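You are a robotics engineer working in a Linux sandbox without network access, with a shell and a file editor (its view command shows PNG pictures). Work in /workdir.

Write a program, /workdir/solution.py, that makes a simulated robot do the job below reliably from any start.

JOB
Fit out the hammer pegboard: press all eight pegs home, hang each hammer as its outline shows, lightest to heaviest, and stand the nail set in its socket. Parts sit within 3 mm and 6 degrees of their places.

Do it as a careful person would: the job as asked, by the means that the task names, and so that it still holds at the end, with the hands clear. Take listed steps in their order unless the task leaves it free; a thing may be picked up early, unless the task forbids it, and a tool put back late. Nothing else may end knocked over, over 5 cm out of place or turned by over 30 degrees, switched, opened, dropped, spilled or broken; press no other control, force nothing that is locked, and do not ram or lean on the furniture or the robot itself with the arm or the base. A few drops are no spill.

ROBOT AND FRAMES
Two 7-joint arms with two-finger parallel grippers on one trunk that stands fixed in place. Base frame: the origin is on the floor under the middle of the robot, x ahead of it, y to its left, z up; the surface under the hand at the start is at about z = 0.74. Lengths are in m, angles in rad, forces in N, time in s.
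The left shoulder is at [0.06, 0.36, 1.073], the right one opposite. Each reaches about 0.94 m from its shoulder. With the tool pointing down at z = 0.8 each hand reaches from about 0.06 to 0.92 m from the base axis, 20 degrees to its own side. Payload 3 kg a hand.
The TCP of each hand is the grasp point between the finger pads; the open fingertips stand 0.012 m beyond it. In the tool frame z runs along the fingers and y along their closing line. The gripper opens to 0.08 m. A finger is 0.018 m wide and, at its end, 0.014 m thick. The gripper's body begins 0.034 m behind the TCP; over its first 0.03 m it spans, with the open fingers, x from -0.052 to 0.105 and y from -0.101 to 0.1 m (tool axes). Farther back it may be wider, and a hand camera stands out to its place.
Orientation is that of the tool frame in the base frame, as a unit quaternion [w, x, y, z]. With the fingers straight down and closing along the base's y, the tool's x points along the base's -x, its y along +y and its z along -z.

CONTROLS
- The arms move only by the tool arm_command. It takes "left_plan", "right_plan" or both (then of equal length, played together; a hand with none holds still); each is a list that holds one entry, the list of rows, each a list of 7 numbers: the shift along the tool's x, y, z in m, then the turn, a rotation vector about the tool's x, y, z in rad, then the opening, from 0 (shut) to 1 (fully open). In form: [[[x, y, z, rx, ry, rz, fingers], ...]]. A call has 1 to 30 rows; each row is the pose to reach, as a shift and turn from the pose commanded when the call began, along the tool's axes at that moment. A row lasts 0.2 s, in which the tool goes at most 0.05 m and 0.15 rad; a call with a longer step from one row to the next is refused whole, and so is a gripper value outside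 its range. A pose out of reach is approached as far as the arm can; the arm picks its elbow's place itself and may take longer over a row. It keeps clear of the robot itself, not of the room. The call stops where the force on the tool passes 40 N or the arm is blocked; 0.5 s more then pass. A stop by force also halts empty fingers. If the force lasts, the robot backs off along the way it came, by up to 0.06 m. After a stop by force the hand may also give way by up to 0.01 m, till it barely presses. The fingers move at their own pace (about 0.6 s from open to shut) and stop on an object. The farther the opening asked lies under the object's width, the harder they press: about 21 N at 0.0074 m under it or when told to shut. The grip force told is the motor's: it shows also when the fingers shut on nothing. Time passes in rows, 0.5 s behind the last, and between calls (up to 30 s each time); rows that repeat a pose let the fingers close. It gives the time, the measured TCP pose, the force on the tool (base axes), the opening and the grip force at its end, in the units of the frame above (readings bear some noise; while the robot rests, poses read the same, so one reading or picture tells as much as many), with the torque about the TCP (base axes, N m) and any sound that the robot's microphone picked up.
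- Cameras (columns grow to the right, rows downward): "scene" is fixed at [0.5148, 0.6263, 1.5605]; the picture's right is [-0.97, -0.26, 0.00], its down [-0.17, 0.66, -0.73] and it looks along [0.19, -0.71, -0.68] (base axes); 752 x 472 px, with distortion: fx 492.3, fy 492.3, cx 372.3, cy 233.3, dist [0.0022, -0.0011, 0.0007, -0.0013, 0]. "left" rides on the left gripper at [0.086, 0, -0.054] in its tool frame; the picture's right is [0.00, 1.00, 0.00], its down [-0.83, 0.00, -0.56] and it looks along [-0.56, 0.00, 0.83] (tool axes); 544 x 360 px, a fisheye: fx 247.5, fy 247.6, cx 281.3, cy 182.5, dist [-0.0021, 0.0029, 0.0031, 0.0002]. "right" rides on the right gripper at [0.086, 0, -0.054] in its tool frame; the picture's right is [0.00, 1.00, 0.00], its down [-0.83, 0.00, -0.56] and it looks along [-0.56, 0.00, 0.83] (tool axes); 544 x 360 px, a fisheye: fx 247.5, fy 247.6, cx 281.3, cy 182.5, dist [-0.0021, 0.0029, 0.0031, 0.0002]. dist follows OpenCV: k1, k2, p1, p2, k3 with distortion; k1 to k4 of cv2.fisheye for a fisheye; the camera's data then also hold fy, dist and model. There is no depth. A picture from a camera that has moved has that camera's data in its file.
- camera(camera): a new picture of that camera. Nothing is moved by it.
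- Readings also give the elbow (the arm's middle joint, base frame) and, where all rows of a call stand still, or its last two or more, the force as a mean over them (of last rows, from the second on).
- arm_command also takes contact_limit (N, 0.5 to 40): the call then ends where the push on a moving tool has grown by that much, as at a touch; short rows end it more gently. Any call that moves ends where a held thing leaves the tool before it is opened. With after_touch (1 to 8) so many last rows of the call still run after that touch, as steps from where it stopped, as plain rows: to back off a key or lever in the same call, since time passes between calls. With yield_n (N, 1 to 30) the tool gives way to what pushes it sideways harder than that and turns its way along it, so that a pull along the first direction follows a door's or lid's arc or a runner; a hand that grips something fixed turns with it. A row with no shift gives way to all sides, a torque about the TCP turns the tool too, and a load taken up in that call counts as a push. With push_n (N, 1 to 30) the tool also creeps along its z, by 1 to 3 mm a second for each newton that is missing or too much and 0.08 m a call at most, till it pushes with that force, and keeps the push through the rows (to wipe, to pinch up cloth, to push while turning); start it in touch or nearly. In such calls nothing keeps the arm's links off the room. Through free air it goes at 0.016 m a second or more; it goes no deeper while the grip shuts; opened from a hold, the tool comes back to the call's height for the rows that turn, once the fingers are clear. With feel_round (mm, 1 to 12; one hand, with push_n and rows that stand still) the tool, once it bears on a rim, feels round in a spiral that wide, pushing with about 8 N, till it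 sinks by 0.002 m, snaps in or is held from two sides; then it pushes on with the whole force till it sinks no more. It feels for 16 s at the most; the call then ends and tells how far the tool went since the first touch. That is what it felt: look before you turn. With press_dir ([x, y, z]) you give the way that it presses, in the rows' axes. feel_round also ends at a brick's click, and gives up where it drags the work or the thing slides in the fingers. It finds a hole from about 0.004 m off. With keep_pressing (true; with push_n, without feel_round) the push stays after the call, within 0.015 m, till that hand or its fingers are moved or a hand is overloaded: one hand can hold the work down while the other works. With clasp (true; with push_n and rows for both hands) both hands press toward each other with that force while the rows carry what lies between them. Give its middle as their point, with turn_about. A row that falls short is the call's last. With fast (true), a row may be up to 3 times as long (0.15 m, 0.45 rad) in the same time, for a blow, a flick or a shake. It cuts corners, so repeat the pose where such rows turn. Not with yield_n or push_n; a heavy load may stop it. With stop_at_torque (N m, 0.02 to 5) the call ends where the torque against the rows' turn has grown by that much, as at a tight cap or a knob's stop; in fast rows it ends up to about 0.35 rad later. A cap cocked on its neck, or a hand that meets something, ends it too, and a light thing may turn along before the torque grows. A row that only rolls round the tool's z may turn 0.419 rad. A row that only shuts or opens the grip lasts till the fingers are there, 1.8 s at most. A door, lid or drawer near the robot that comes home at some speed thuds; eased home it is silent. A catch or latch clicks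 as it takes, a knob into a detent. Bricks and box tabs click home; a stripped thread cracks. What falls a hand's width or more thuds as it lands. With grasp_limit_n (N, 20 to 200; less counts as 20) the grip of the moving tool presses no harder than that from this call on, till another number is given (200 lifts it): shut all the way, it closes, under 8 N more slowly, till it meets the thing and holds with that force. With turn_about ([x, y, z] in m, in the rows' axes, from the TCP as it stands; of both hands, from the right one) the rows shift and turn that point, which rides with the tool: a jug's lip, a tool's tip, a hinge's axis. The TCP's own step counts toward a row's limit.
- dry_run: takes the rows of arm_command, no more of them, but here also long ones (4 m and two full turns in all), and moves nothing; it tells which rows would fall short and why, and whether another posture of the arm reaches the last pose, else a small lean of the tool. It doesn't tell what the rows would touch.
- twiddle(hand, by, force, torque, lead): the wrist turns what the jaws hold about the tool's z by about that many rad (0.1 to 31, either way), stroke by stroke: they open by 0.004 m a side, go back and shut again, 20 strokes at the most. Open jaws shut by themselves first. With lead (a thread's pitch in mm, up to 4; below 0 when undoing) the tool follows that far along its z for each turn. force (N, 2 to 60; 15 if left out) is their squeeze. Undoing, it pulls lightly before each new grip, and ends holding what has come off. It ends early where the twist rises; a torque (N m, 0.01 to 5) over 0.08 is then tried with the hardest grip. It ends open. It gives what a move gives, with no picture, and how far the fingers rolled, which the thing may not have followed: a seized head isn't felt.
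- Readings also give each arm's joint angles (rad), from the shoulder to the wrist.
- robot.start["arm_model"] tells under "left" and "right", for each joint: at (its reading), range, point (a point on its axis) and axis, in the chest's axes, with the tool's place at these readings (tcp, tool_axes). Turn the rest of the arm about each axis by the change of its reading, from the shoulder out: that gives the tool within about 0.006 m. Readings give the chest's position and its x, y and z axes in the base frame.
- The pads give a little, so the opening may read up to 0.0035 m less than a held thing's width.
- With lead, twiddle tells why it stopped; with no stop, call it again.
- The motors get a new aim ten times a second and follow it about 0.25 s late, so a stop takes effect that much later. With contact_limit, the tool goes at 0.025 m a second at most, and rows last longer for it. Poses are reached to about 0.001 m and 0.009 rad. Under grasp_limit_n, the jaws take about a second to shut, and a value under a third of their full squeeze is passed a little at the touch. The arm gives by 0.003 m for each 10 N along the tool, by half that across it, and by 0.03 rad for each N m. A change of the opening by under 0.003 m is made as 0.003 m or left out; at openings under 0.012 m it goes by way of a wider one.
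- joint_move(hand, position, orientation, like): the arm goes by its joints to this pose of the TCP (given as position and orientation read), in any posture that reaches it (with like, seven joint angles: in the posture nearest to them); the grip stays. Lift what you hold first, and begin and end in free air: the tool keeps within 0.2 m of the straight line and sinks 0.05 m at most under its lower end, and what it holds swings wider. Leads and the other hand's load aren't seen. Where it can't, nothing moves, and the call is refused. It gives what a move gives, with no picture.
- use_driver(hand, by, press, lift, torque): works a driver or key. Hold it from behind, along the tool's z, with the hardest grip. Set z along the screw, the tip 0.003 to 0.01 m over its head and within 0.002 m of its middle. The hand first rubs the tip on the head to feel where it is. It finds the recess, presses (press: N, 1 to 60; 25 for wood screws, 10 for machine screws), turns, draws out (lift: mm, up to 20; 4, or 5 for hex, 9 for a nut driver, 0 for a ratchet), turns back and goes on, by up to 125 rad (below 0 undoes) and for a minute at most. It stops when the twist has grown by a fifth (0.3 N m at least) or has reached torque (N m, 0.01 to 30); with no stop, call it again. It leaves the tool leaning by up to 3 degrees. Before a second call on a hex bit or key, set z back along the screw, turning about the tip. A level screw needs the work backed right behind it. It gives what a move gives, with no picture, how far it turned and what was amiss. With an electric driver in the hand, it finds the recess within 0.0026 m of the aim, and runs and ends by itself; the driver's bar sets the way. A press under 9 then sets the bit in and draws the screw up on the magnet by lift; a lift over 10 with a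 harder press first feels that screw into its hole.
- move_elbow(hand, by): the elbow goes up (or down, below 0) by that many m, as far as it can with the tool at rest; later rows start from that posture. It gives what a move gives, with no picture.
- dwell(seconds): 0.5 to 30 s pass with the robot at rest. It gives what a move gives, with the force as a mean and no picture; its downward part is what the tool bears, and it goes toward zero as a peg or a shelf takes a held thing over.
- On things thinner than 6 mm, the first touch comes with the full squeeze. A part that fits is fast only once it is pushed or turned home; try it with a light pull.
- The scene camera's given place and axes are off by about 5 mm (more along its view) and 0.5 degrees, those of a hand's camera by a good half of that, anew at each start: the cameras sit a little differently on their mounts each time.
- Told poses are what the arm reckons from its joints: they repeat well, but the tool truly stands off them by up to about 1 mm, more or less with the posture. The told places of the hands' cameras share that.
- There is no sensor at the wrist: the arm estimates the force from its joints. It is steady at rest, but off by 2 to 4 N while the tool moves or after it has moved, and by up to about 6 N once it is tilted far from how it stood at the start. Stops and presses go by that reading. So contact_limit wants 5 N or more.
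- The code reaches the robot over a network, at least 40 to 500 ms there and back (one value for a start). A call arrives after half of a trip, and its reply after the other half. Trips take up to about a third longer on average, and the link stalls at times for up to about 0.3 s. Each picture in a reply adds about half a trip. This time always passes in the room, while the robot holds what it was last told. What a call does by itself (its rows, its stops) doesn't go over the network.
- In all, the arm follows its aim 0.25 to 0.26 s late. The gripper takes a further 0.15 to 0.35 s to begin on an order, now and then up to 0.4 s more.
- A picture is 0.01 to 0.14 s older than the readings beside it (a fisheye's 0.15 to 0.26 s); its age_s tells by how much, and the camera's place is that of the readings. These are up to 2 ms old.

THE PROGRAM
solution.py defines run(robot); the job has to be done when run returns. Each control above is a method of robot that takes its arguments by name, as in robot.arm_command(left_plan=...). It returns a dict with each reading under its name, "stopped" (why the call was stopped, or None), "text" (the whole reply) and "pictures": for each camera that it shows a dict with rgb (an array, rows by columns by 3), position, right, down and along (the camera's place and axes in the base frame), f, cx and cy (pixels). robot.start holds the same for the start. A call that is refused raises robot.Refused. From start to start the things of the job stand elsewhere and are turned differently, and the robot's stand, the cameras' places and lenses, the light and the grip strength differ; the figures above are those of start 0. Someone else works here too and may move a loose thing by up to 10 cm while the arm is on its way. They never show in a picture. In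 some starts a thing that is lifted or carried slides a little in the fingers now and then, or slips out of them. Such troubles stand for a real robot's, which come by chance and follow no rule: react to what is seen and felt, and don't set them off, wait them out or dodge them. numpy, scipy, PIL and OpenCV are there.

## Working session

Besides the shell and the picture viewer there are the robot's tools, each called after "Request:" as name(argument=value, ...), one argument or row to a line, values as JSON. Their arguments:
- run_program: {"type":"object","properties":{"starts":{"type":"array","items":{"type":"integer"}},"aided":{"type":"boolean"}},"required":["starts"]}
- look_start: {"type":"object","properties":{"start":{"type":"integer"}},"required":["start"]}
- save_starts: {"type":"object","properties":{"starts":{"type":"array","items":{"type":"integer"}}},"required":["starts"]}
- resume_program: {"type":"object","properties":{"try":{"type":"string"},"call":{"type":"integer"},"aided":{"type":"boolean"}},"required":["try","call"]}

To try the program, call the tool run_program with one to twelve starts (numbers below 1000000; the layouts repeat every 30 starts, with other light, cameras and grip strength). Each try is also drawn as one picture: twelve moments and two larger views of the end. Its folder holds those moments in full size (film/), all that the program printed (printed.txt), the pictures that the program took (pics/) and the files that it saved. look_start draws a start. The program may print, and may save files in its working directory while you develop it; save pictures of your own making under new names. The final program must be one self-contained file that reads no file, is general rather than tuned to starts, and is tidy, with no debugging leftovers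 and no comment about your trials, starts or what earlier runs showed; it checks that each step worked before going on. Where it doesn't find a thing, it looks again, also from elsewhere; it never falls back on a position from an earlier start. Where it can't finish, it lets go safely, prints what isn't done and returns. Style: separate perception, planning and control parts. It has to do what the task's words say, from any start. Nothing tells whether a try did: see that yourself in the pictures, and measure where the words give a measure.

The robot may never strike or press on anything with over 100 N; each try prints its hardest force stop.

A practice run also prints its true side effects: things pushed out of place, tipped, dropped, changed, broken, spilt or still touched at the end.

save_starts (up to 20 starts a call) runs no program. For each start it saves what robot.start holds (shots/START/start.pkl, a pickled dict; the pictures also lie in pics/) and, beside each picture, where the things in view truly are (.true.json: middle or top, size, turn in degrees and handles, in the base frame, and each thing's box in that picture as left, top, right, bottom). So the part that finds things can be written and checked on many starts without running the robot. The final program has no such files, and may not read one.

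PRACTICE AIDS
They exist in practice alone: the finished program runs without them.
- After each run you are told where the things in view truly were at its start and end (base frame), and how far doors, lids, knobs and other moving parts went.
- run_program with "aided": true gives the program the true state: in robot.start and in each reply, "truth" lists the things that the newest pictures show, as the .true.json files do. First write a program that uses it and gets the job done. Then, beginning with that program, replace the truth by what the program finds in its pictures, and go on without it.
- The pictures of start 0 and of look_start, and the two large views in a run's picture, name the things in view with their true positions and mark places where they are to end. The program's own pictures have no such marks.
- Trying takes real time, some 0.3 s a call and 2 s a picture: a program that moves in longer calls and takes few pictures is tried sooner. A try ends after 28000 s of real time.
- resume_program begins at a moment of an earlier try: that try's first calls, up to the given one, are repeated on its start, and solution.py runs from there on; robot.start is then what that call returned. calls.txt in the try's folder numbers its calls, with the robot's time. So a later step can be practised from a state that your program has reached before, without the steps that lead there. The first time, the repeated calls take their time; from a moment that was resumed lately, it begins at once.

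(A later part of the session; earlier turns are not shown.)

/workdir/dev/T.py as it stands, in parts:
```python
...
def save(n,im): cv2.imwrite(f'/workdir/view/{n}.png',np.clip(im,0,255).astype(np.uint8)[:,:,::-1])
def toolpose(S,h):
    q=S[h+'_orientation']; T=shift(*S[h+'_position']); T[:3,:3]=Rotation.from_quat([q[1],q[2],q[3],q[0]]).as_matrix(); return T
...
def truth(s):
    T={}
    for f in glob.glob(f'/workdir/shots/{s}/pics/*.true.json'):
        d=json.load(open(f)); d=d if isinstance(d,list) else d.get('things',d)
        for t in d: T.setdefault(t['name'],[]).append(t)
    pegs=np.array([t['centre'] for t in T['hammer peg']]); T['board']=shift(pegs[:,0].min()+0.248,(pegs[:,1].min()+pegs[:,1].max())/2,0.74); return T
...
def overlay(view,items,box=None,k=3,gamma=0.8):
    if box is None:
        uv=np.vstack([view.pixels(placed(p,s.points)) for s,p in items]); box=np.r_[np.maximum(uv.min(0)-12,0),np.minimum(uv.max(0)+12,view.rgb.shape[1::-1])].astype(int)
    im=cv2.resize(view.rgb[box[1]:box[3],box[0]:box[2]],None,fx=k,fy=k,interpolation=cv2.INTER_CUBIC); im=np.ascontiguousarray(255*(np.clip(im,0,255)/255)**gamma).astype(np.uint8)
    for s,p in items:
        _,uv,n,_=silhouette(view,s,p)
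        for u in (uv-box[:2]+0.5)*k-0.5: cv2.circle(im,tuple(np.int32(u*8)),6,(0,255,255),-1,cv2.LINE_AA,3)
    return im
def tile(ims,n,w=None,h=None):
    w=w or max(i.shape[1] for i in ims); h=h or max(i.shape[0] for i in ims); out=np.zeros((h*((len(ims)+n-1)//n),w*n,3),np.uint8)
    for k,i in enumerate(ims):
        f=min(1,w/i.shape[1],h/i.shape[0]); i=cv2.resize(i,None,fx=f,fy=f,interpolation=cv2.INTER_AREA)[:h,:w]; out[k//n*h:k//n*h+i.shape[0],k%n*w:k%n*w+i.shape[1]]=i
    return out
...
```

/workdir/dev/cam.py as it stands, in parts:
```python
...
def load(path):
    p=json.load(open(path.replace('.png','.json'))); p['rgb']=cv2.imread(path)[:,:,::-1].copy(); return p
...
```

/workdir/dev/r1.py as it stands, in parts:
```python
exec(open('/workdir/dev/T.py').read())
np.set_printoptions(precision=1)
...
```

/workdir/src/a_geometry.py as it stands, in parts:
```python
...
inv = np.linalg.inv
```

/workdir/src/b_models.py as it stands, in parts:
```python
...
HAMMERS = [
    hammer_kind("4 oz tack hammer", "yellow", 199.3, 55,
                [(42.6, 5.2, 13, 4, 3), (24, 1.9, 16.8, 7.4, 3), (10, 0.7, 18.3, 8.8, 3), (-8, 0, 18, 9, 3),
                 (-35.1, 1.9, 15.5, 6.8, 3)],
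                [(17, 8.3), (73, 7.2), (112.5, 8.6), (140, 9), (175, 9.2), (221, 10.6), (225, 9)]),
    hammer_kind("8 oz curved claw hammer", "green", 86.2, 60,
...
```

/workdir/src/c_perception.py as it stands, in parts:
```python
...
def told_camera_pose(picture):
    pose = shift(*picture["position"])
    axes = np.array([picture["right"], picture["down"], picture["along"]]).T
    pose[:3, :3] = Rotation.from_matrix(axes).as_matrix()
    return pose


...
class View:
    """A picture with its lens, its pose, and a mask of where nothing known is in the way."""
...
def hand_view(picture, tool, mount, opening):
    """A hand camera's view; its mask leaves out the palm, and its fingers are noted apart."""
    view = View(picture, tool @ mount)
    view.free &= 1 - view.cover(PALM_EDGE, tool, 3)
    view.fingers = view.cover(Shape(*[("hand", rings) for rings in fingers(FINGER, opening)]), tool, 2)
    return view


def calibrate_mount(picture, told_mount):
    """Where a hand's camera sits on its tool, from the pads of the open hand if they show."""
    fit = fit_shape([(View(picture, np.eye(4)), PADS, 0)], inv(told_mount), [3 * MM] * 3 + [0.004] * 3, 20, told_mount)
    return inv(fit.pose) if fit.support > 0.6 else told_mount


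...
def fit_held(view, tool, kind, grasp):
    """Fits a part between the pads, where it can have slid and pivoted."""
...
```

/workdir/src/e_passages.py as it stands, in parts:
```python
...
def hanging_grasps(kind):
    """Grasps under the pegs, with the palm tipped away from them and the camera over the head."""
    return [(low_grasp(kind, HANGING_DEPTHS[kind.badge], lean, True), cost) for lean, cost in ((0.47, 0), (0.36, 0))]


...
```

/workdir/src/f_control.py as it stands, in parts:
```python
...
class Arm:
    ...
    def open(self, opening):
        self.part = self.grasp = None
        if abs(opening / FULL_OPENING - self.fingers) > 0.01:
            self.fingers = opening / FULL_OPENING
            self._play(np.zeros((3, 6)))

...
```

```bash
cd /workdir && awk '/plan_fetch.*yellow/{f=1} f' runs/013_start3/printed.txt | cut -c1-220
```

```text
plan_fetch left yellow cost 1.22 (0.4s)
  #223 t=369 arm_c l [ 350.3  500.3 1199.6] F[-2.0, -1.6, 1.0] o38.1   
  #224 t=370 joint r [ 661.8 -285.6 1044.6] F[0.1, 1.6, 2.3] o26.1  dq 0.03  
  #225 t=372 joint r [ 558.4 -357.5 1095.9] F[1.7, -0.8, 0.9] o26.1  dq 0.04  
  #226 t=374 joint r [ 453.5 -429.1 1147.9] F[1.4, -0.1, 0.0] o26.1  dq 0.00  
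  #227 t=376 joint r [ 350.1 -499.9 1199.9] F[1.7, -0.1, 1.5] o26.1  dq 0.01  
  #228 t=378 joint l [ 475.4  263.5 1055.4] F[-1.3, -0.7, 2.2] o38.1  dq 0.00  
  #229 t=380 joint l [587.5  51.8 927.6] F[-1.8, -1.9, 1.9] o38.1  dq 0.02  
  #230 t=382 joint l [ 685.  -131.9  815.8] F[-0.9, -2.4, -0.9] o38.1  dq 0.04  
locate yellow True [ 0.1 -0.4  1.3  0.1  0.5 -0. ] err [ 1.3  0.8 -0.5] truth [ 665. -128.  748.] yaw -97.0 tilt 90
  #233 t=385 arm_c l [ 703.  -135.8  785.5] F[-1.8, -0.2, 0.2] o38.1   
  #234 t=387 arm_c l [ 718.1 -137.7  755.2] F[-1.5, -0.7, 3.0] o38.2 {'contact_limit': 9.0}  
  #235 t=389 arm_c l [ 718.1 -137.9  755.4] F[-1.8, -0.9, 4.6] o14.7   
  #236 t=390 arm_c l [ 718.2 -137.5  763.9] F[-1.5, -0.6, -1.0] o14.7   
  #237 t=391 arm_c l [ 718.3 -137.8  774.2] F[-1.8, -0.4, -1.1] o14.7   
  #238 t=394 arm_c l [ 719.  -137.7  834.8] F[-1.4, 0.2, -1.7] o14.7   
  #239 t=396 joint l [695.3 -57.3 898.8] F[-1.9, -1.9, 0.1] o14.7  dq 0.01  
  #240 t=397 joint l [688.   23.1 946.3] F[-2.5, -1.9, -1.3] o14.7  dq 0.02  
  #241 t=399 joint l [705.3 103.8 970. ] F[-1.2, -1.8, 1.7] o14.7  dq 0.02  
  #242 t=400 joint l [738.4 185.5 976.7] F[-1.3, -1.7, 3.3] o14.7  dq 0.01  
  #243 t=402 arm_c l [768.2 185.4 976.5] F[-2.3, -0.8, 1.7] o14.7   
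fit_held yellow s=0.82 v=0.44 moved [-0.9 -0.  -1.5 -0.  -1.7 -0.1] err [1.6 0.6 0.3] truth [775. 188. 923.] yaw -90.0 tilt 1 (0.1s)
fit_board s=0.99 v=0.30 [870.  -15.2 741.9] yaw -0.22 (0.2s)
  #246 t=404 arm_c l [770.2 184.6 981.5] F[-3.5, -1.0, 1.1] o14.7   
  #247 t=408 arm_c l [850.3 184.7 981.9] F[-3.0, -1.8, 1.9] o14.7 {'contact_limit': 9.0}  
  #248 t=409 arm_c l [850.7 184.1 976. ] F[-2.6, -0.9, 1.5] o14.7   
  #249 t=410 arm_c l [850.6 183.7 972.3] F[-2.5, -1.9, 1.0] o14.7 {'contact_limit': 9.0}  
  #250 t=412 arm_c l [850.6 183.6 972.7] F[-2.7, -1.5, 2.1] o38.7   
  #251 t=414 arm_c l [765.5 184.1 973. ] F[-2.2, -2.8, 1.6] o38.7   
fit_board s=0.98 v=0.34 [869.9 -15.1 741.8] yaw -0.17 (0.2s)
fit_placed yellow s=0.94 v=0.77 off [ 3.4 -1.1 -0.1  0.4 -0.2 -0. ] err [2.7 0.6 1.4] truth [858. 187. 917.] yaw -90.0 tilt 0 (0.1s)
plan_fetch None (1.0s)
plan_relay right cost 1.58 (1.7s)
  #254 t=420 arm_c r [ 350.  -499.8 1199.9] F[0.8, -0.2, 2.2] o43.0   
  #255 t=422 joint l [ 661.9  263.  1029.9] F[-1.5, -2.8, 1.5] o38.7  dq 0.02  
  #256 t=423 joint l [ 557.9  342.1 1086.2] F[-2.4, -1.6, 2.2] o38.7  dq 0.05  
  #257 t=425 joint l [ 454.1  420.8 1143.8] F[-3.2, -1.5, 1.6] o38.7  dq 0.01  
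  #258 t=426 joint l [ 350.   499.4 1200.1] F[-0.6, -1.1, 0.5] o38.7  dq 0.00  
  #259 t=428 joint r [ 499.6 -414.  1057.5] F[-0.4, -0.5, 1.9] o43.0  dq 0.02  
  #260 t=430 joint r [ 632.6 -339.4  931.1] F[1.1, -2.4, 1.2] o43.0  dq 0.01  
  #261 t=432 joint r [ 749.4 -272.9  819.7] F[0.0, -1.3, 2.8] o43.0  dq 0.01  
locate green True [-2.7 -0.2 -0.   1.1  0.5  0. ] err [0.3 2.  0. ] truth [ 704. -270.  751.] yaw -94.0 tilt 90
  #264 t=434 arm_c r [ 759.3 -272.5  789.7] F[-0.1, -1.1, 2.7] o43.0   
  #265 t=436 arm_c r [ 769.5 -273.   756.1] F[0.2, -0.3, 2.9] o43.0 {'contact_limit': 9.0}  
  #266 t=438 arm_c r [ 769.1 -273.5  755.9] F[0.3, -1.1, 2.1] o20.6   
  #267 t=439 arm_c r [ 760.7 -272.9  761.8] F[-0.7, -1.9, -2.8] o20.6   
  #268 t=440 arm_c r [ 759.4 -272.6  775.5] F[-0.2, -0.3, -3.6] o20.6   
  #269 t=442 arm_c r [ 759.7 -272.9  835.9] F[-1.7, -0.9, -2.1] o20.6   
  #270 t=444 arm_c r [ 735.1 -271.2  836.7] F[1.0, -1.4, -1.2] o20.6   
  #271 t=445 joint r [669.8 -14.2 834.4] F[-1.4, -1.7, -1.8] o20.6  dq 0.01  
fit_held green s=0.89 v=0.23 moved [ 0.5  0.1 -1.  -0.5  0.6  1. ] err [-1.2  2.   0.2] truth [605. -17. 830.] yaw -89.0 tilt 90 (0.1s)
  #274 t=448 arm_c r [671.  -15.  779.9] F[-0.2, -0.3, -1.9] o20.6   
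  #275 t=450 arm_c r [670.8 -14.8 775.5] F[-0.3, 0.1, -0.2] o20.6 {'contact_limit': 9.0}  
  #276 t=452 arm_c r [670.3 -14.6 775.4] F[0.9, -1.4, 2.3] o43.7   
  #277 t=453 arm_c r [651.4 -13.7 842.1] F[-0.2, -0.5, 0.7] o43.7   
plan_fetch left green cost 0.77 (0.5s)
  #278 t=455 arm_c l [ 350.   499.5 1200.2] F[-2.8, -1.8, 1.4] o42.8   
  #279 t=457 joint r [ 550.7 -176.4  960.7] F[0.7, 0.3, 0.3] o43.7  dq 0.06  
  #280 t=459 joint r [ 462.1 -318.3 1065.3] F[1.0, 0.0, 0.9] o43.7  dq 0.01  
  #281 t=460 joint r [ 349.9 -500.8 1199.9] F[-0.5, -0.7, 0.0] o43.7  dq 0.01  
  #282 t=462 joint l [ 456.3  305.9 1065.9] F[-2.5, 0.1, 1.2] o42.8  dq 0.01  
  #283 t=464 joint l [549.8 133.7 945.8] F[0.0, -2.2, -0.4] o42.8  dq 0.04  
  #284 t=466 joint l [633.  -15.7 841.6] F[-2.2, -1.2, -0.5] o42.8  dq 0.01  
locate green True [ 0.  -1.2  2.6 -0.1 -0.4  0. ] err [0.3 0.8 0.8] truth [607. -17. 769.] yaw -89.0 tilt 89
  #287 t=468 arm_c l [648.  -16.9 808.2] F[-0.9, -1.5, 1.5] o42.8   
  #288 t=470 arm_c l [660.4 -16.4 775.3] F[-2.0, -2.7, 1.7] o42.8 {'contact_limit': 9.0}  
  #289 t=472 arm_c l [660.4 -16.2 775.1] F[-1.8, -2.8, 1.8] o19.8   
  #290 t=473 arm_c l [660.  -16.3 784.8] F[-2.3, -2.9, -3.5] o19.8   
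  #291 t=474 arm_c l [660.3 -15.9 794.9] F[-2.0, -2.2, -3.0] o19.8   
  #292 t=476 arm_c l [659.  -16.7 855.4] F[-2.5, -1.4, -4.6] o19.8   
  #293 t=478 joint l [599.2  13.  946.7] F[-2.7, -2.9, -4.3] o19.8  dq 0.02  
  #294 t=480 joint l [625.3  41.9 986.3] F[-2.8, -1.0, -4.6] o19.8  dq 0.03  
  #295 t=482 joint l [739.2  71.4 974.4] F[-3.8, -0.9, -1.4] o19.8  dq 0.02  
  #296 t=483 arm_c l [769.1  71.8 974. ] F[-2.2, -1.7, -1.8] o19.8   
fit_held green s=0.62 v=0.56 moved [-3.4 -0.4 -0.2  0.3  2.2  0.1] err [-5.5  1.1 -0.1] truth [774.  71. 921.] yaw -90.0 tilt 1 (0.7s)
fit_board s=0.96 v=0.40 [870.4 -14.9 741.9] yaw -0.29 (0.1s)
  #299 t=486 arm_c l [773.2  72.3 976.7] F[-2.7, -1.0, -0.7] o19.8   
  #300 t=490 arm_c l [853.7  71.5 976.4] F[-1.5, -2.4, 0.0] o19.8 {'contact_limit': 9.0}  
  #301 t=491 arm_c l [853.7  71.2 962.7] F[-2.3, -3.6, 0.0] o19.8   
  #302 t=492 arm_c l [853.7  70.3 961.7] F[-1.9, -6.3, 3.3] o19.8 {'contact_limit': 9.0}  
  #303 t=495 arm_c l [853.7  70.1 961.6] F[-1.5, -3.1, 0.9] o42.8   
  #304 t=497 arm_c l [769.2  72.1 959.1] F[-1.7, -1.4, 1.9] o42.8   
fit_board s=0.93 v=0.40 [870.3 -15.4 741.5] yaw -0.25 (0.1s)
fit_placed green s=0.93 v=0.64 off [ 2.5 -2.2 -0.7  2.3 -0.3 -0.2] err [1.2 0.9 1. ] truth [857.  73. 904.] yaw -92.0 tilt 2 (0.0s)
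plan_fetch left black cost 1.43 (0.4s)
  #307 t=501 joint l [741.5 133.4 904.8] F[-1.2, -2.0, 0.1] o42.8  dq 0.01  
  #308 t=503 joint l [717.9 188.6 857.7] F[-1.8, -2.0, 0.8] o42.8  dq 0.02  
  #309 t=504 joint l [697.4 236.5 815.1] F[-1.0, -2.0, 1.0] o42.8  dq 0.03  
locate black True [-2.1 -2.3  1.2  0.3 -0.6  0. ] err [ 1.7  1.1 -2.3] truth [674. 234. 752.] yaw -94.0 tilt 90
  #312 t=507 arm_c l [713.8 233.4 785.8] F[-0.8, -2.6, -0.1] o42.8   
  #313 t=510 arm_c l [730.2 231.9 755.3] F[-3.0, -2.2, -0.6] o42.8 {'contact_limit': 9.0} the force on the tool passed its limit at 40 N (the readings are from after the stop) 
  #314 t=512 arm_c l [730.4 231.9 755.5] F[-2.6, -2.8, -0.7] o20.6   
  #315 t=513 arm_c l [730.3 232.6 763.5] F[-2.2, -2.3, -4.4] o20.6   
  #316 t=514 arm_c l [730.6 231.9 773.8] F[-2.1, -2.2, -4.3] o20.6   
  #317 t=516 arm_c l [729.6 231.8 834.1] F[-3.4, -1.7, -3.2] o20.6   
  #318 t=518 joint l [698.3 133.1 915.4] F[-2.6, -3.0, -3.8] o20.6  dq 0.01  
  #319 t=520 joint l [701.1  32.8 961. ] F[-1.0, -4.5, -3.0] o20.6  dq 0.00  
  #320 t=522 joint l [738.7 -66.7 972.3] F[-1.3, -0.9, -1.8] o20.6  dq 0.01  
  #321 t=522 arm_c l [768.6 -66.7 973. ] F[-1.3, -3.2, -1.0] o20.6   
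fit_held black s=0.59 v=0.51 moved [-3.7  0.1 -0.5  0.2  4.9 -0.3] err [-2.3  0.8  0.4] truth [766. -69. 917.] yaw -89.0 tilt 5 (0.5s)
fit_board s=0.98 v=0.33 [870.7 -15.5 741.2] yaw 0.15 (0.1s)
  #324 t=526 arm_c l [773.2 -67.5 974.8] F[-2.6, -1.7, -1.8] o20.6   
  #325 t=529 arm_c l [853.4 -67.3 975. ] F[-3.1, -3.7, -1.8] o20.6 {'contact_limit': 9.0}  
  #326 t=530 arm_c l [853.  -69.7 960.8] F[-0.9, -2.6, -2.8] o20.6   
  #327 t=532 arm_c l [854.  -69.7 959.7] F[-2.1, -2.9, 0.7] o20.6 {'contact_limit': 9.0}  
  #328 t=534 arm_c l [853.9 -69.7 959.7] F[-2.5, -2.6, 0.8] o43.7   
  #329 t=536 arm_c l [768.5 -70.1 957.2] F[-2.0, -0.9, 2.5] o43.7   
fit_board s=0.94 v=0.29 [870.9 -15.3 741.6] yaw -0.35 (0.2s)
fit_placed black s=0.85 v=0.60 off [ 1.9 -0.7 -0.1  0.1 -0.3 -0.7] err [-1.3  0.7  1.7] truth [857. -72. 900.] yaw -89.0 tilt 1 (0.0s)
plan_fetch right white cost 1.22 (0.3s)
  #332 t=540 joint l [ 664.2   72.6 1019.2] F[-1.7, -3.5, 1.7] o43.7  dq 0.01  
  #333 t=542 joint l [ 575.9  191.5 1069.4] F[-1.5, -2.5, -0.1] o43.7  dq 0.01  
  #334 t=543 joint l [ 472.4  334.  1130.4] F[-1.0, -2.6, 2.2] o43.7  dq 0.01  
  #335 t=545 joint l [ 349.6  499.8 1200. ] F[0.3, -2.0, -0.7] o43.7  dq 0.01  
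  #336 t=548 joint r [ 471.4 -275.3 1057.3] F[-0.5, -1.5, -0.3] o43.7  dq 0.01  
  #337 t=550 joint r [579.6 -74.3 930.3] F[-1.8, -0.5, 1.2] o43.7  dq 0.02  
  #338 t=551 joint r [674.8 101.9 819. ] F[-0.9, -0.5, 0.6] o43.7  dq 0.02  
locate white True [-3.3 -0.2  1.3  0.2 -0.9  0. ] err [-0.6  1.7  1.1] truth [655.  98. 753.] yaw -88.0 tilt 89
  #341 t=554 arm_c r [688.6 103.1 788.9] F[0.1, -2.3, 1.4] o43.7   
  #342 t=556 arm_c r [702.1 103.7 756. ] F[-0.6, -1.7, 1.8] o43.7 {'contact_limit': 9.0}  
  #343 t=559 arm_c r [702.1 103.5 755.7] F[-0.2, -2.3, 2.2] o19.3   
  #344 t=560 arm_c r [701.7 103.3 765.4] F[0.2, -0.3, -5.0] o19.5   
  #345 t=561 arm_c r [701.8 102.8 775.4] F[-1.6, -1.9, -5.2] o19.5   
  #346 t=563 arm_c r [700.3 103.1 835.9] F[0.5, -0.1, -5.2] o19.5   
  #347 t=565 joint r [682.1  29.6 895.8] F[-0.2, -0.6, -4.0] o19.5  dq 0.01  
  #348 t=567 joint r [682.  -56.4 945. ] F[-1.2, 0.7, -3.8] o19.3  dq 0.02  
  #349 t=568 joint r [ 707.3 -129.8  961.7] F[-2.5, -0.1, -2.1] o19.5  dq 0.02  
  #350 t=570 joint r [ 739.5 -191.4  963.5] F[-3.3, 1.0, -0.4] o19.5  dq 0.02  
  #351 t=571 arm_c r [ 769.3 -191.8  963.6] F[-2.6, -0.6, 0.3] o19.5   
fit_held white s=0.79 v=0.44 moved [ 4.2 -0.1  0.6 -0.2  4.5  0.1] err [10.8  1.1 -1.4] truth [ 759. -195.  918.] yaw -87.0 tilt 11 (0.3s)
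fit_board s=0.86 v=0.10 [869.9 -14.  741.1] yaw 0.27 (0.1s)
  #354 t=574 arm_c r [ 765.5 -191.2  965.5] F[-1.8, 0.2, 0.5] o19.5   
  #355 t=578 arm_c r [ 846.  -191.   964.8] F[-3.1, -0.8, -2.0] o19.5 {'contact_limit': 9.0}  
  #356 t=578 arm_c r [ 846.6 -192.2  960.3] F[-2.9, 0.3, 0.0] o19.5   
  #357 t=580 arm_c r [ 846.  -192.   957.8] F[-2.3, -0.5, 1.0] o19.5 {'contact_limit': 9.0}  
  #358 t=581 arm_c r [ 846.  -192.1  957.8] F[-2.0, 0.5, 5.2] o43.5   
  #359 t=584 arm_c r [ 761.5 -192.8  957.6] F[-1.3, -0.2, 4.3] o43.5   
fit_board s=0.93 v=0.14 [869.9 -13.8 739.5] yaw 0.34 (0.1s)
fit_placed white s=0.94 v=0.70 off [ 0.6 -0.   1.7  0.4 -1.2 -0.1] err [2.6 1.1 1.4] truth [ 851. -194.  909.] yaw -87.0 tilt 1 (0.0s)
plan_fetch right red cost 1.12 (0.7s)
  #362 t=588 arm_c r [ 760.3 -192.4  957.4] F[-1.8, 0.5, 5.0] o35.5   
  #363 t=589 joint r [ 746.3 -249.9  918.2] F[-1.7, 1.0, 1.9] o35.5  dq 0.02  
  #364 t=591 joint r [ 733.3 -297.6  884. ] F[-0.3, 1.3, -0.6] o35.5  dq 0.01  
  #365 t=593 joint r [ 721.2 -345.9  850.2] F[0.1, -1.2, 0.5] o35.5  dq 0.02  
  #366 t=594 joint r [ 711.3 -386.2  822.3] F[-0.8, -0.2, 1.5] o35.5  dq 0.01  
locate red True [-1.2  2.5  0.8  0.2 -0.3 -0. ] err [ 0.4  0.  -2. ] truth [ 684. -384.  756.] yaw -90.0 tilt 90
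  #369 t=597 arm_c r [ 718.3 -384.2  788.6] F[-0.7, -2.0, 1.3] o35.5   
  #370 t=599 arm_c r [ 725.4 -383.9  754.4] F[-1.0, -1.4, 1.2] o35.5 {'contact_limit': 9.0} the force on the tool passed its limit at 40 N (the readings are from after the stop) 
  #371 t=601 arm_c r [ 725.3 -383.9  754.2] F[-0.7, -1.2, 1.3] o10.3   
  #372 t=602 arm_c r [ 725.1 -384.2  764.2] F[-0.4, -0.4, 0.0] o10.3   
  #373 t=603 arm_c r [ 724.6 -384.   774.5] F[-0.4, -1.2, 0.6] o10.3   
  #374 t=606 arm_c r [ 724.5 -384.1  833.6] F[-0.6, -1.9, 0.6] o10.3   
  #375 t=608 joint r [ 734.1 -358.8  863.9] F[-1.5, -1.3, 0.5] o10.3  dq 0.01  
  #376 t=609 joint r [ 743.6 -331.9  893.6] F[-0.8, -2.1, 3.5] o10.3  dq 0.01  
  #377 t=611 joint r [ 753.1 -305.7  924.2] F[-2.9, -1.4, 2.7] o10.3  dq 0.02  
  #378 t=613 joint r [ 762.5 -279.5  953.7] F[-3.7, -1.2, 4.6] o10.3  dq 0.00  
  #379 t=614 joint r [ 770.4 -258.4  978. ] F[-2.6, -1.8, 3.1] o10.3  dq 0.05  
  #380 t=616 arm_c r [ 840.5 -259.2  972.6] F[-3.4, -1.1, 4.8] o10.3   
fit_held red s=0.81 v=0.67 moved [-2.2  0.1 -4.   0.  -1.3 -0. ] err [ 0.9  0.6 -3.6] truth [ 838. -260.  931.] yaw -66.0 tilt 0 (0.1s)
fit_board s=0.89 v=0.16 [871.1 -13.  741.2] yaw 0.10 (0.2s)
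  #383 t=618 arm_c r [ 843.5 -256.6  978.5] F[-3.2, -0.5, 4.0] o10.3   
  #384 t=624 arm_c r [ 843.9 -257.   918.6] F[-3.2, -0.3, 5.2] o10.3 {'contact_limit': 9.0} the force on the tool changed by as much as was asked 
  #385 t=626 arm_c r [ 843.8 -256.9  918.5] F[-3.1, -0.1, 5.1] o35.4   
  #386 t=628 arm_c r [ 774.  -256.5  918.5] F[-2.5, -0.6, 4.7] o35.4   
fit_board s=0.87 v=0.32 [870.9 -14.6 740.8] yaw -0.27 (0.2s)
fit_placed red s=0.44 v=0.97 off [ 4.8 -0.3 -0.2 -0.1 -0.2 -0.1] err [3.5 0.7 1.6] truth [ 841. -258.  877.] yaw -66.0 tilt 1 (0.1s)
nail set: it doesn't show at its place
Traceback (most recent call last):
  File "solution.py", line 1445, in run
    try: _run(Spy(robot))
         ~~~~^^^^^^^^^^^^
  File "solution.py", line 1394, in run
    Job(robot).run()
    ~~~~~~~~~~~~~~^^
  File "solution.py", line 1182, in run
    self.attempt("nail set", self.stand, self.tools[-1])
    ~~~~~~~~~~~~^^^^^^^^^^^^^^^^^^^^^^^^^^^^^^^^^^^^^^^^
  File "solution.py", line 1189, in attempt
    action(*arguments)
    ~~~~~~^^^^^^^^^^^^
  File "solution.py", line 1390, in stand
    self.release(arm, passage)
    ~~~~~~~~~~~~^^^^^^^^^^^^^^
  File "solution.py", line 1355, in release
    return self.placed_in(arm.look(), part)
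           ~~~~~~~~~~~~~~^^^^^^^^^^^^^^^^^^
  File "solution.py", line 1255, in placed_in
    raise Setback("it doesn't show at its place")
<run_path>.Setback: it doesn't show at its place
calls 388 t 629.4 cpu 36.98754333
```

```bash
cd /workdir && ls start0 start0/pics runs/013_start3 runs/013_start3/film | head -80; python3 -c "
import json
d=json.load(open('start0/pics/000_scene.json')); print(d)
"; ls shots/0/pics; python3 -c "
import json,glob
for f in glob.glob('/workdir/shots/0/pics/*scene*.true.json'):
    d=json.load(open(f))
    for t in (d if isinstance(d,list) else d.get('things',d)): print(t)
"
```

```text
runs/013_start3:
calls.txt
film
film.png
log.pkl
pics
printed.txt
solution.py

runs/013_start3/film:
00_0s.png
01_29s.png
02_62s.png
03_88s.png
04_112s.png
05_157s.png
06_198s.png
07_275s.png
08_340s.png
09_422s.png
10_579s.png
11_630s.png

start0:
pics

start0/pics:
000_left.json
000_left.png
000_right.json
000_right.png
000_scene.json
000_scene.png
{'position': [0.5148, 0.6263, 1.5605], 'right': [-0.9665, -0.2567, 0.0], 'down': [-0.1748, 0.6581, -0.7324], 'along': [0.188, -0.7078, -0.6809], 'f': 492.3, 'cx': 372.3, 'cy': 233.3, 'fy': 492.3, 'dist': [0.0022, -0.0011, 0.0007, -0.0013, 0], 'model': 'radial', 'age_s': 0.099}
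000_left.json
000_left.png
000_left.true.json
000_right.json
000_right.png
000_right.true.json
000_scene.json
000_scene.png
000_scene.true.json
{'name': 'yellow tack hammer', 'centre': [0.656, -0.193, 0.748], 'size': [0.078, 0.018, 0.225], 'yaw': -102.0, 'tilt': 90, 'foot_top_z': [0.739, 0.758], 'box': [357, 221, 452, 264]}
{'name': 'green curved claw hammer', 'centre': [0.729, -0.333, 0.751], 'size': [0.096, 0.023, 0.25], 'yaw': -87.0, 'tilt': 90, 'foot_top_z': [0.739, 0.764], 'box': [337, 186, 437, 215]}
{'name': 'black straight claw hammer', 'centre': [0.695, 0.205, 0.752], 'size': [0.124, 0.026, 0.258], 'yaw': -90.0, 'tilt': 90, 'foot_top_z': [0.737, 0.766], 'box': [258, 346, 409, 417]}
{'name': 'white cross peen hammer', 'centre': [0.75, 0.038, 0.753], 'size': [0.07, 0.032, 0.24], 'yaw': -85.0, 'tilt': 89, 'foot_top_z': [0.733, 0.774], 'box': [277, 289, 395, 329]}
{'name': 'nail set', 'centre': [0.684, -0.434, 0.756], 'size': [0.011, 0.011, 0.104], 'yaw': -90.0, 'tilt': 90, 'foot_top_z': [0.75, 0.762], 'box': [394, 176, 432, 185]}
{'name': 'hammer peg', 'centre': [0.622, -0.041, 0.782], 'size': [0.018, 0.018, 0.072], 'yaw': -90.0, 'tilt': 0, 'foot_top_z': [0.746, 0.818], 'box': [402, 272, 411, 297]}
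{'name': 'hammer peg', 'centre': [0.622, -0.089, 0.782], 'size': [0.018, 0.018, 0.072], 'yaw': -90.0, 'tilt': 0, 'foot_top_z': [0.746, 0.818], 'box': [407, 256, 415, 280]}
{'name': 'hammer peg', 'centre': [0.664, -0.041, 0.782], 'size': [0.018, 0.018, 0.072], 'yaw': -90.0, 'tilt': 0, 'foot_top_z': [0.746, 0.818], 'box': [382, 269, 391, 293]}
{'name': 'hammer peg', 'centre': [0.664, -0.089, 0.782], 'size': [0.018, 0.018, 0.072], 'yaw': -90.0, 'tilt': 0, 'foot_top_z': [0.746, 0.818], 'box': [388, 253, 397, 276]}
{'name': 'hammer peg', 'centre': [0.706, -0.041, 0.782], 'size': [0.018, 0.018, 0.072], 'yaw': -90.0, 'tilt': 0, 'foot_top_z': [0.746, 0.818], 'box': [363, 265, 371, 289]}
{'name': 'hammer peg', 'centre': [0.706, -0.089, 0.782], 'size': [0.018, 0.018, 0.072], 'yaw': -90.0, 'tilt': 0, 'foot_top_z': [0.746, 0.818], 'box': [369, 250, 377, 273]}
{'name': 'hammer peg', 'centre': [0.748, -0.041, 0.782], 'size': [0.018, 0.018, 0.072], 'yaw': -90.0, 'tilt': 0, 'foot_top_z': [0.746, 0.818], 'box': [344, 262, 353, 285]}
{'name': 'hammer peg', 'centre': [0.748, -0.089, 0.782], 'size': [0.018, 0.018, 0.072], 'yaw': -90.0, 'tilt': 0, 'foot_top_z': [0.746, 0.818], 'box': [350, 246, 359, 269]}
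```

View /workdir/start0/pics/000_scene.png

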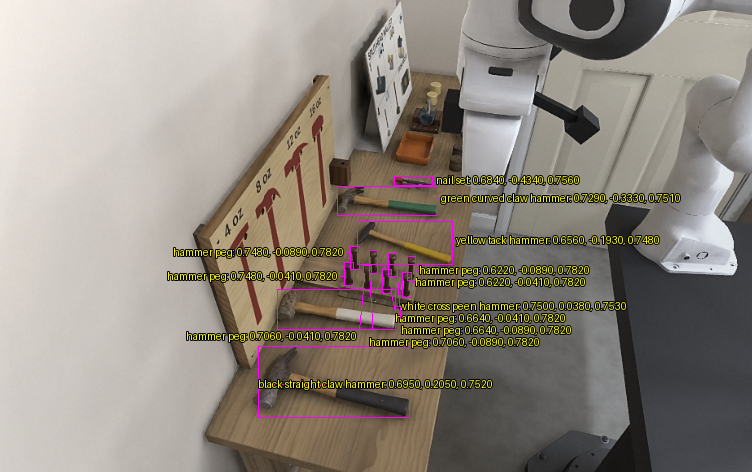

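View /workdir/runs/013_start3/film.png

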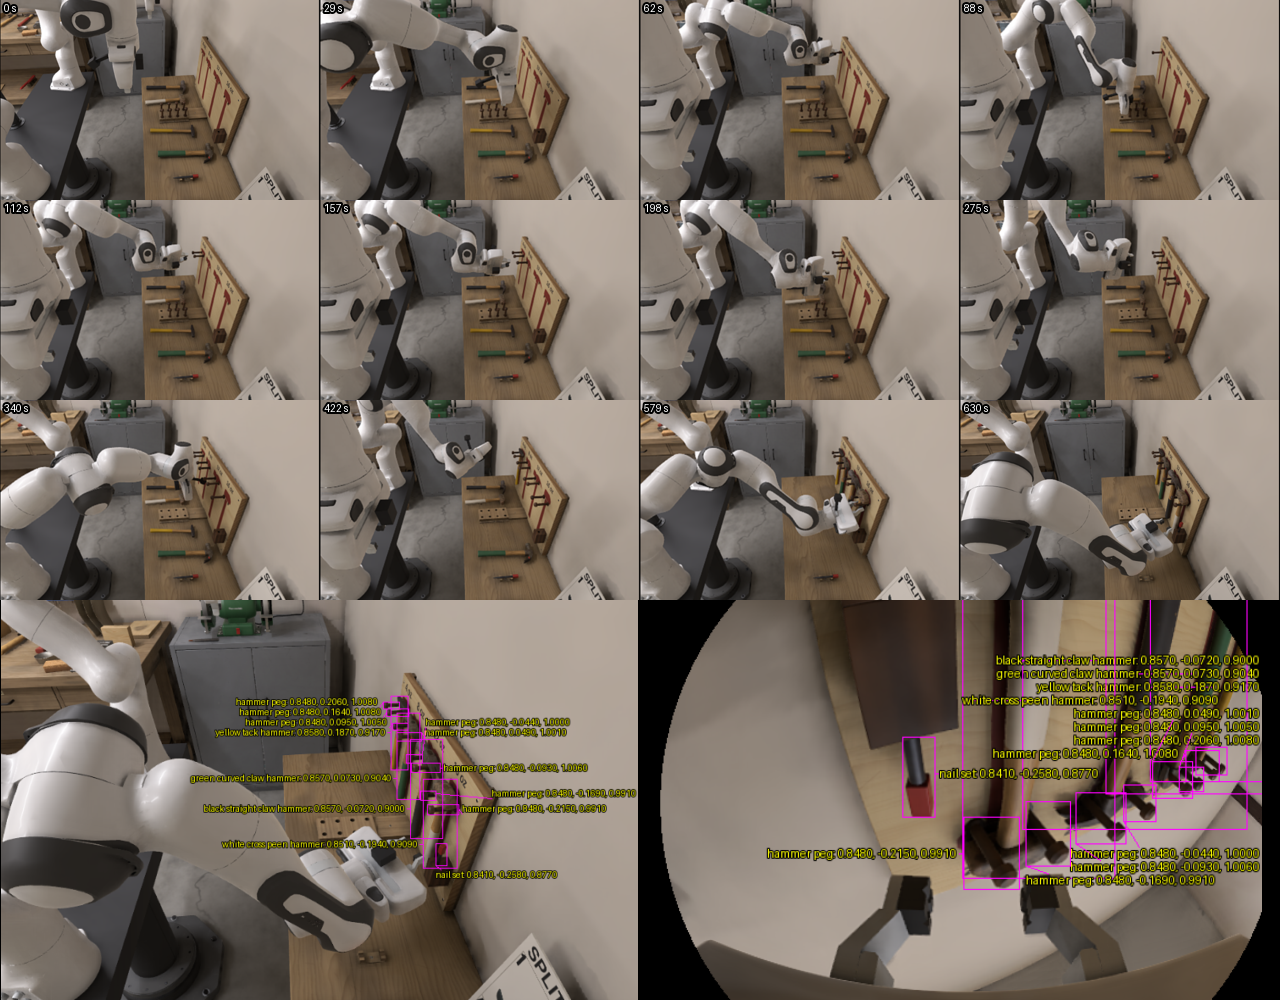

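```bash
cd /workdir && cat > dev/s1.py <<'E'
exec(open('/workdir/dev/T.py').read())
S,L=pickle.load(open('runs/013_start3/log.pkl','rb'))
for i in (248,249,250,301,302,326,327,356,357,383,384,32):
    print(i+1,L[i][2]['text'][:100].replace('\n',' | '), '...', [l for l in L[i][2]['text'].split('\n') if 'heard' in l])
print(L[32][2]['text'])
for t in L[-1][2]['truth']: print(t)
print([k for k in S])
print(S['text'][:1500])
E
python3 dev/s1.py
```

```text
249 t: 410.1 | left_position: [0.8506, 0.1837, 0.9723] | left_orientation: [0.001, 0.537, -0.003, 0.844] | lef ... []
250 t: 411.5 | left_position: [0.8506, 0.1836, 0.9727] | left_orientation: [0.001, 0.537, -0.003, 0.844] | lef ... []
251 t: 413.9 | left_position: [0.7655, 0.1841, 0.973] | left_orientation: [0.002, 0.537, -0.003, 0.843] | left ... []
302 t: 492.4 | left_position: [0.8537, 0.0703, 0.9617] | left_orientation: [0.004, 0.553, -0.001, 0.833] | lef ... []
303 t: 494.8 | left_position: [0.8537, 0.0701, 0.9616] | left_orientation: [0.003, 0.553, 0.0, 0.833] | left_w ... []
327 t: 531.5 | left_position: [0.854, -0.0697, 0.9597] | left_orientation: [-0.002, 0.486, 0.006, 0.874] | lef ... []
328 t: 533.9 | left_position: [0.8539, -0.0697, 0.9597] | left_orientation: [-0.002, 0.486, 0.006, 0.874] | le ... []
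357 t: 579.8 | left_position: [0.3502, 0.4998, 1.2] | left_orientation: [-0.002, 0.001, 1.0, -0.001] | left_wr ... []
358 t: 581.4 | left_position: [0.35, 0.4998, 1.2] | left_orientation: [-0.002, 0.001, 1.0, -0.001] | left_wris ... []
384 t: 624.4 | left_position: [0.35, 0.4998, 1.2] | left_orientation: [-0.002, 0.001, 1.0, -0.001] | left_wris ... []
385 t: 626.0 | left_position: [0.35, 0.4998, 1.2] | left_orientation: [-0.002, 0.001, 1.0, -0.001] | left_wris ... []
33 t: 66.5 | left_position: [0.8408, 0.2073, 1.0085] | left_orientation: [0.335, 0.581, 0.371, 0.643] | left_ ... ['heard: snap']
t: 66.5
left_position: [0.8408, 0.2073, 1.0085]
left_orientation: [0.335, 0.581, 0.371, 0.643]
left_wrist_force: [-24.3, -1.3, 3.4]
left_mean force: [-18.95, -1.51, 2.5]
left_torque: [-0.03, -0.18, 0.29]
left_opening: 0.0092
left_gripper_force: 41.8
left_joint angles: [0.991, 0.902, -0.929, 1.63, -2.52, 0.59, 1.216]
left_elbow: [0.268, 0.163, 1.2301]
right_position: [0.3503, -0.4993, 1.1999]
right_orientation: [0.0, 0.0, 1.0, -0.001]
right_wrist_force: [-0.7, -1.6, 0.6]
right_mean force: [-0.5, -1.47, 0.87]
right_torque: [0.16, -0.03, -0.02]
right_opening: 0.08
right_gripper_force: 0.1
right_joint angles: [-0.077, -0.784, -0.255, 2.41, -0.182, 1.499, -0.248]
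right_elbow: [-0.108, -0.368, 1.3531]
left joints allow a turn about the tool's z of: [5.934, -1.222]
chest position: [-0.0006, 0.0001, 1.0729]
chest axes: [[1.0, 0.0, 0.0007], [0.0, 1.0, 0.0], [-0.0007, 0.0, 1.0]]
heard: snap
{'name': 'yellow tack hammer', 'centre': [0.858, 0.187, 0.917], 'size': [0.078, 0.018, 0.225], 'yaw': -90.0, 'tilt': 0, 'foot_top_z': [0.805, 1.03]}
{'name': 'green curved claw hammer', 'centre': [0.857, 0.073, 0.904], 'size': [0.096, 0.023, 0.25], 'yaw': -92.0, 'tilt': 2, 'foot_top_z': [0.777, 1.031]}
{'name': 'black straight claw hammer', 'centre': [0.857, -0.072, 0.9], 'size': [0.124, 0.026, 0.258], 'yaw': -89.0, 'tilt': 1, 'foot_top_z': [0.771, 1.03]}
{'name': 'white cross peen hammer', 'centre': [0.851, -0.194, 0.909], 'size': [0.07, 0.032, 0.24], 'yaw': -87.0, 'tilt': 1, 'foot_top_z': [0.789, 1.029]}
{'name': 'nail set', 'centre': [0.841, -0.258, 0.877], 'size': [0.011, 0.011, 0.104], 'yaw': -66.0, 'tilt': 1, 'foot_top_z': [0.825, 0.929]}
{'name': 'hammer peg', 'centre': [0.848, 0.164, 1.008], 'size': [0.018, 0.018, 0.072], 'yaw': 89.0, 'tilt': 90, 'foot_top_z': [0.995, 1.02]}
{'name': 'hammer peg', 'centre': [0.848, 0.206, 1.008], 'size': [0.018, 0.018, 0.072], 'yaw': -90.0, 'tilt': 90, 'foot_top_z': [0.997, 1.019]}
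{'name': 'hammer peg', 'centre': [0.848, 0.095, 1.005], 'size': [0.018, 0.018, 0.072], 'yaw': 90.0, 'tilt': 91, 'foot_top_z': [0.994, 1.017]}
{'name': 'hammer peg', 'centre': [0.848, 0.049, 1.001], 'size': [0.018, 0.018, 0.072], 'yaw': 87.0, 'tilt': 91, 'foot_top_z': [0.988, 1.014]}
{'name': 'hammer peg', 'centre': [0.848, -0.044, 1.0], 'size': [0.018, 0.018, 0.072], 'yaw': 88.0, 'tilt': 93, 'foot_top_z': [0.985, 1.014]}
{'name': 'hammer peg', 'centre': [0.848, -0.093, 1.006], 'size': [0.018, 0.018, 0.072], 'yaw': -4.0, 'tilt': 92, 'foot_top_z': [0.996, 1.017]}
{'name': 'hammer peg', 'centre': [0.848, -0.215, 0.991], 'size': [0.018, 0.018, 0.072], 'yaw': -88.0, 'tilt': 91, 'foot_top_z': [0.978, 1.004]}
{'name': 'hammer peg', 'centre': [0.848, -0.169, 0.991], 'size': [0.018, 0.018, 0.072], 'yaw': -90.0, 'tilt': 91, 'foot_top_z': [0.979, 1.003]}
['stopped', 'text', 't', 'left_position', 'left_orientation', 'left_wrist_force', 'left_torque', 'left_opening', 'left_gripper_force', 'left_joint angles', 'left_elbow', 'right_position', 'right_orientation', 'right_wrist_force', 'right_torque', 'right_opening', 'right_gripper_force', 'right_joint angles', 'right_elbow', 'chest position', 'chest axes', 'truth', 'pictures', 'arm_model']
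t: 0.0
left_position: [0.5806, 0.2347, 1.2196]
left_orientation: [0.0, 0.0, 1.0, -0.001]
left_wrist_force: [0.0, 0.0, 0.0]
left_torque: [0.0, 0.0, 0.0]
left_opening: 0.08
left_gripper_force: 0.1
left_joint angles: [0.138, -0.084, 0.093, 1.785, 0.009, 1.44, 0.229]
left_elbow: [0.1142, 0.345, 1.395]
right_position: [0.4862, -0.2541, 1.1618]
right_orientation: [0.0, 0.0, 1.0, 0.0]
right_wrist_force: [0.0, 0.0, 0.0]
right_torque: [0.0, 0.0, 0.0]
right_opening: 0.08
right_gripper_force: 0.0
right_joint angles: [0.136, -0.382, 0.093, 2.236, 0.037, 1.286, 0.211]
right_elbow: [0.0181, -0.358, 1.3971]
chest position: [0.0, 0.0001, 1.0731]
chest axes: [[1.0, 0.0, 0.0], [0.0, 1.0, 0.0], [0.0, 0.0, 1.0]]
```

```bash
cd /workdir && cat >> dev/T.py <<'E'
def runviews(run):
    import os
    S,L=pickle.load(open(glob.glob(f'/workdir/runs/{run}*/log.pkl')[0],'rb'))
    M={h:calibrate_mount(S['pictures'][h],inv(toolpose(S,h))@told_camera_pose(S['pictures'][h])) for h in('left','right')}
    out={}; R=S
    for i,(n,kw,r) in enumerate(L):
        if 'left_position' in r and n!='camera': R=r
        if n=='camera':
            h=kw['camera']; p=r['pictures'][h]
            v=View(p,told_camera_pose(p)) if h=='scene' else hand_view(p,toolpose(R,h),M[h],R[h+'_opening'])
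            v.hand,v.read,v.truth=h,R,r.get('truth'); v.tool=None if h=='scene' else toolpose(R,h); out[i+1]=v
    return S,L,out
E
cat > dev/s2.py <<'E'
exec(open('/workdir/dev/T.py').read())
S,L,V=runviews('013')
ims=[]
for n,k,lean in ((245,0,.47),(298,1,.36),(323,2,.47),(353,3,.47)):
    v=V[n]; kind=HAMMERS[k]
    fits=[fit_held(v,v.tool,kind,g) for g,_ in hanging_grasps(kind)]
    f=max(fits,key=lambda f:f.support); print([round(f.support,2) for f in fits])
    ims.append(overlay(v,[(kind.shape,f.pose)],box=np.array([100,0,460,360]),k=2,gamma=0.6))
save('a',tile(ims,2))
print([sorted(set(t['foot_top_z'][1] for t in truth(s)['hammer peg'])) for s in range(30)])
E
python3 dev/s2.py
```

```text
[0.82, 0.82]
[0.65, 0.62]
[0.59, 0.58]
[0.84, 0.79]
[[0.818], [0.818], [0.818], [0.818], [0.818], [0.818], [0.818], [0.818], [0.818], [0.818], [0.818], [0.818], [0.818], [0.818], [0.818], [0.818], [0.818], [0.818], [0.818], [0.818], [0.818], [0.818], [0.818], [0.818], [0.818], [0.818], [0.818], [0.818], [0.818], [0.818]]
```

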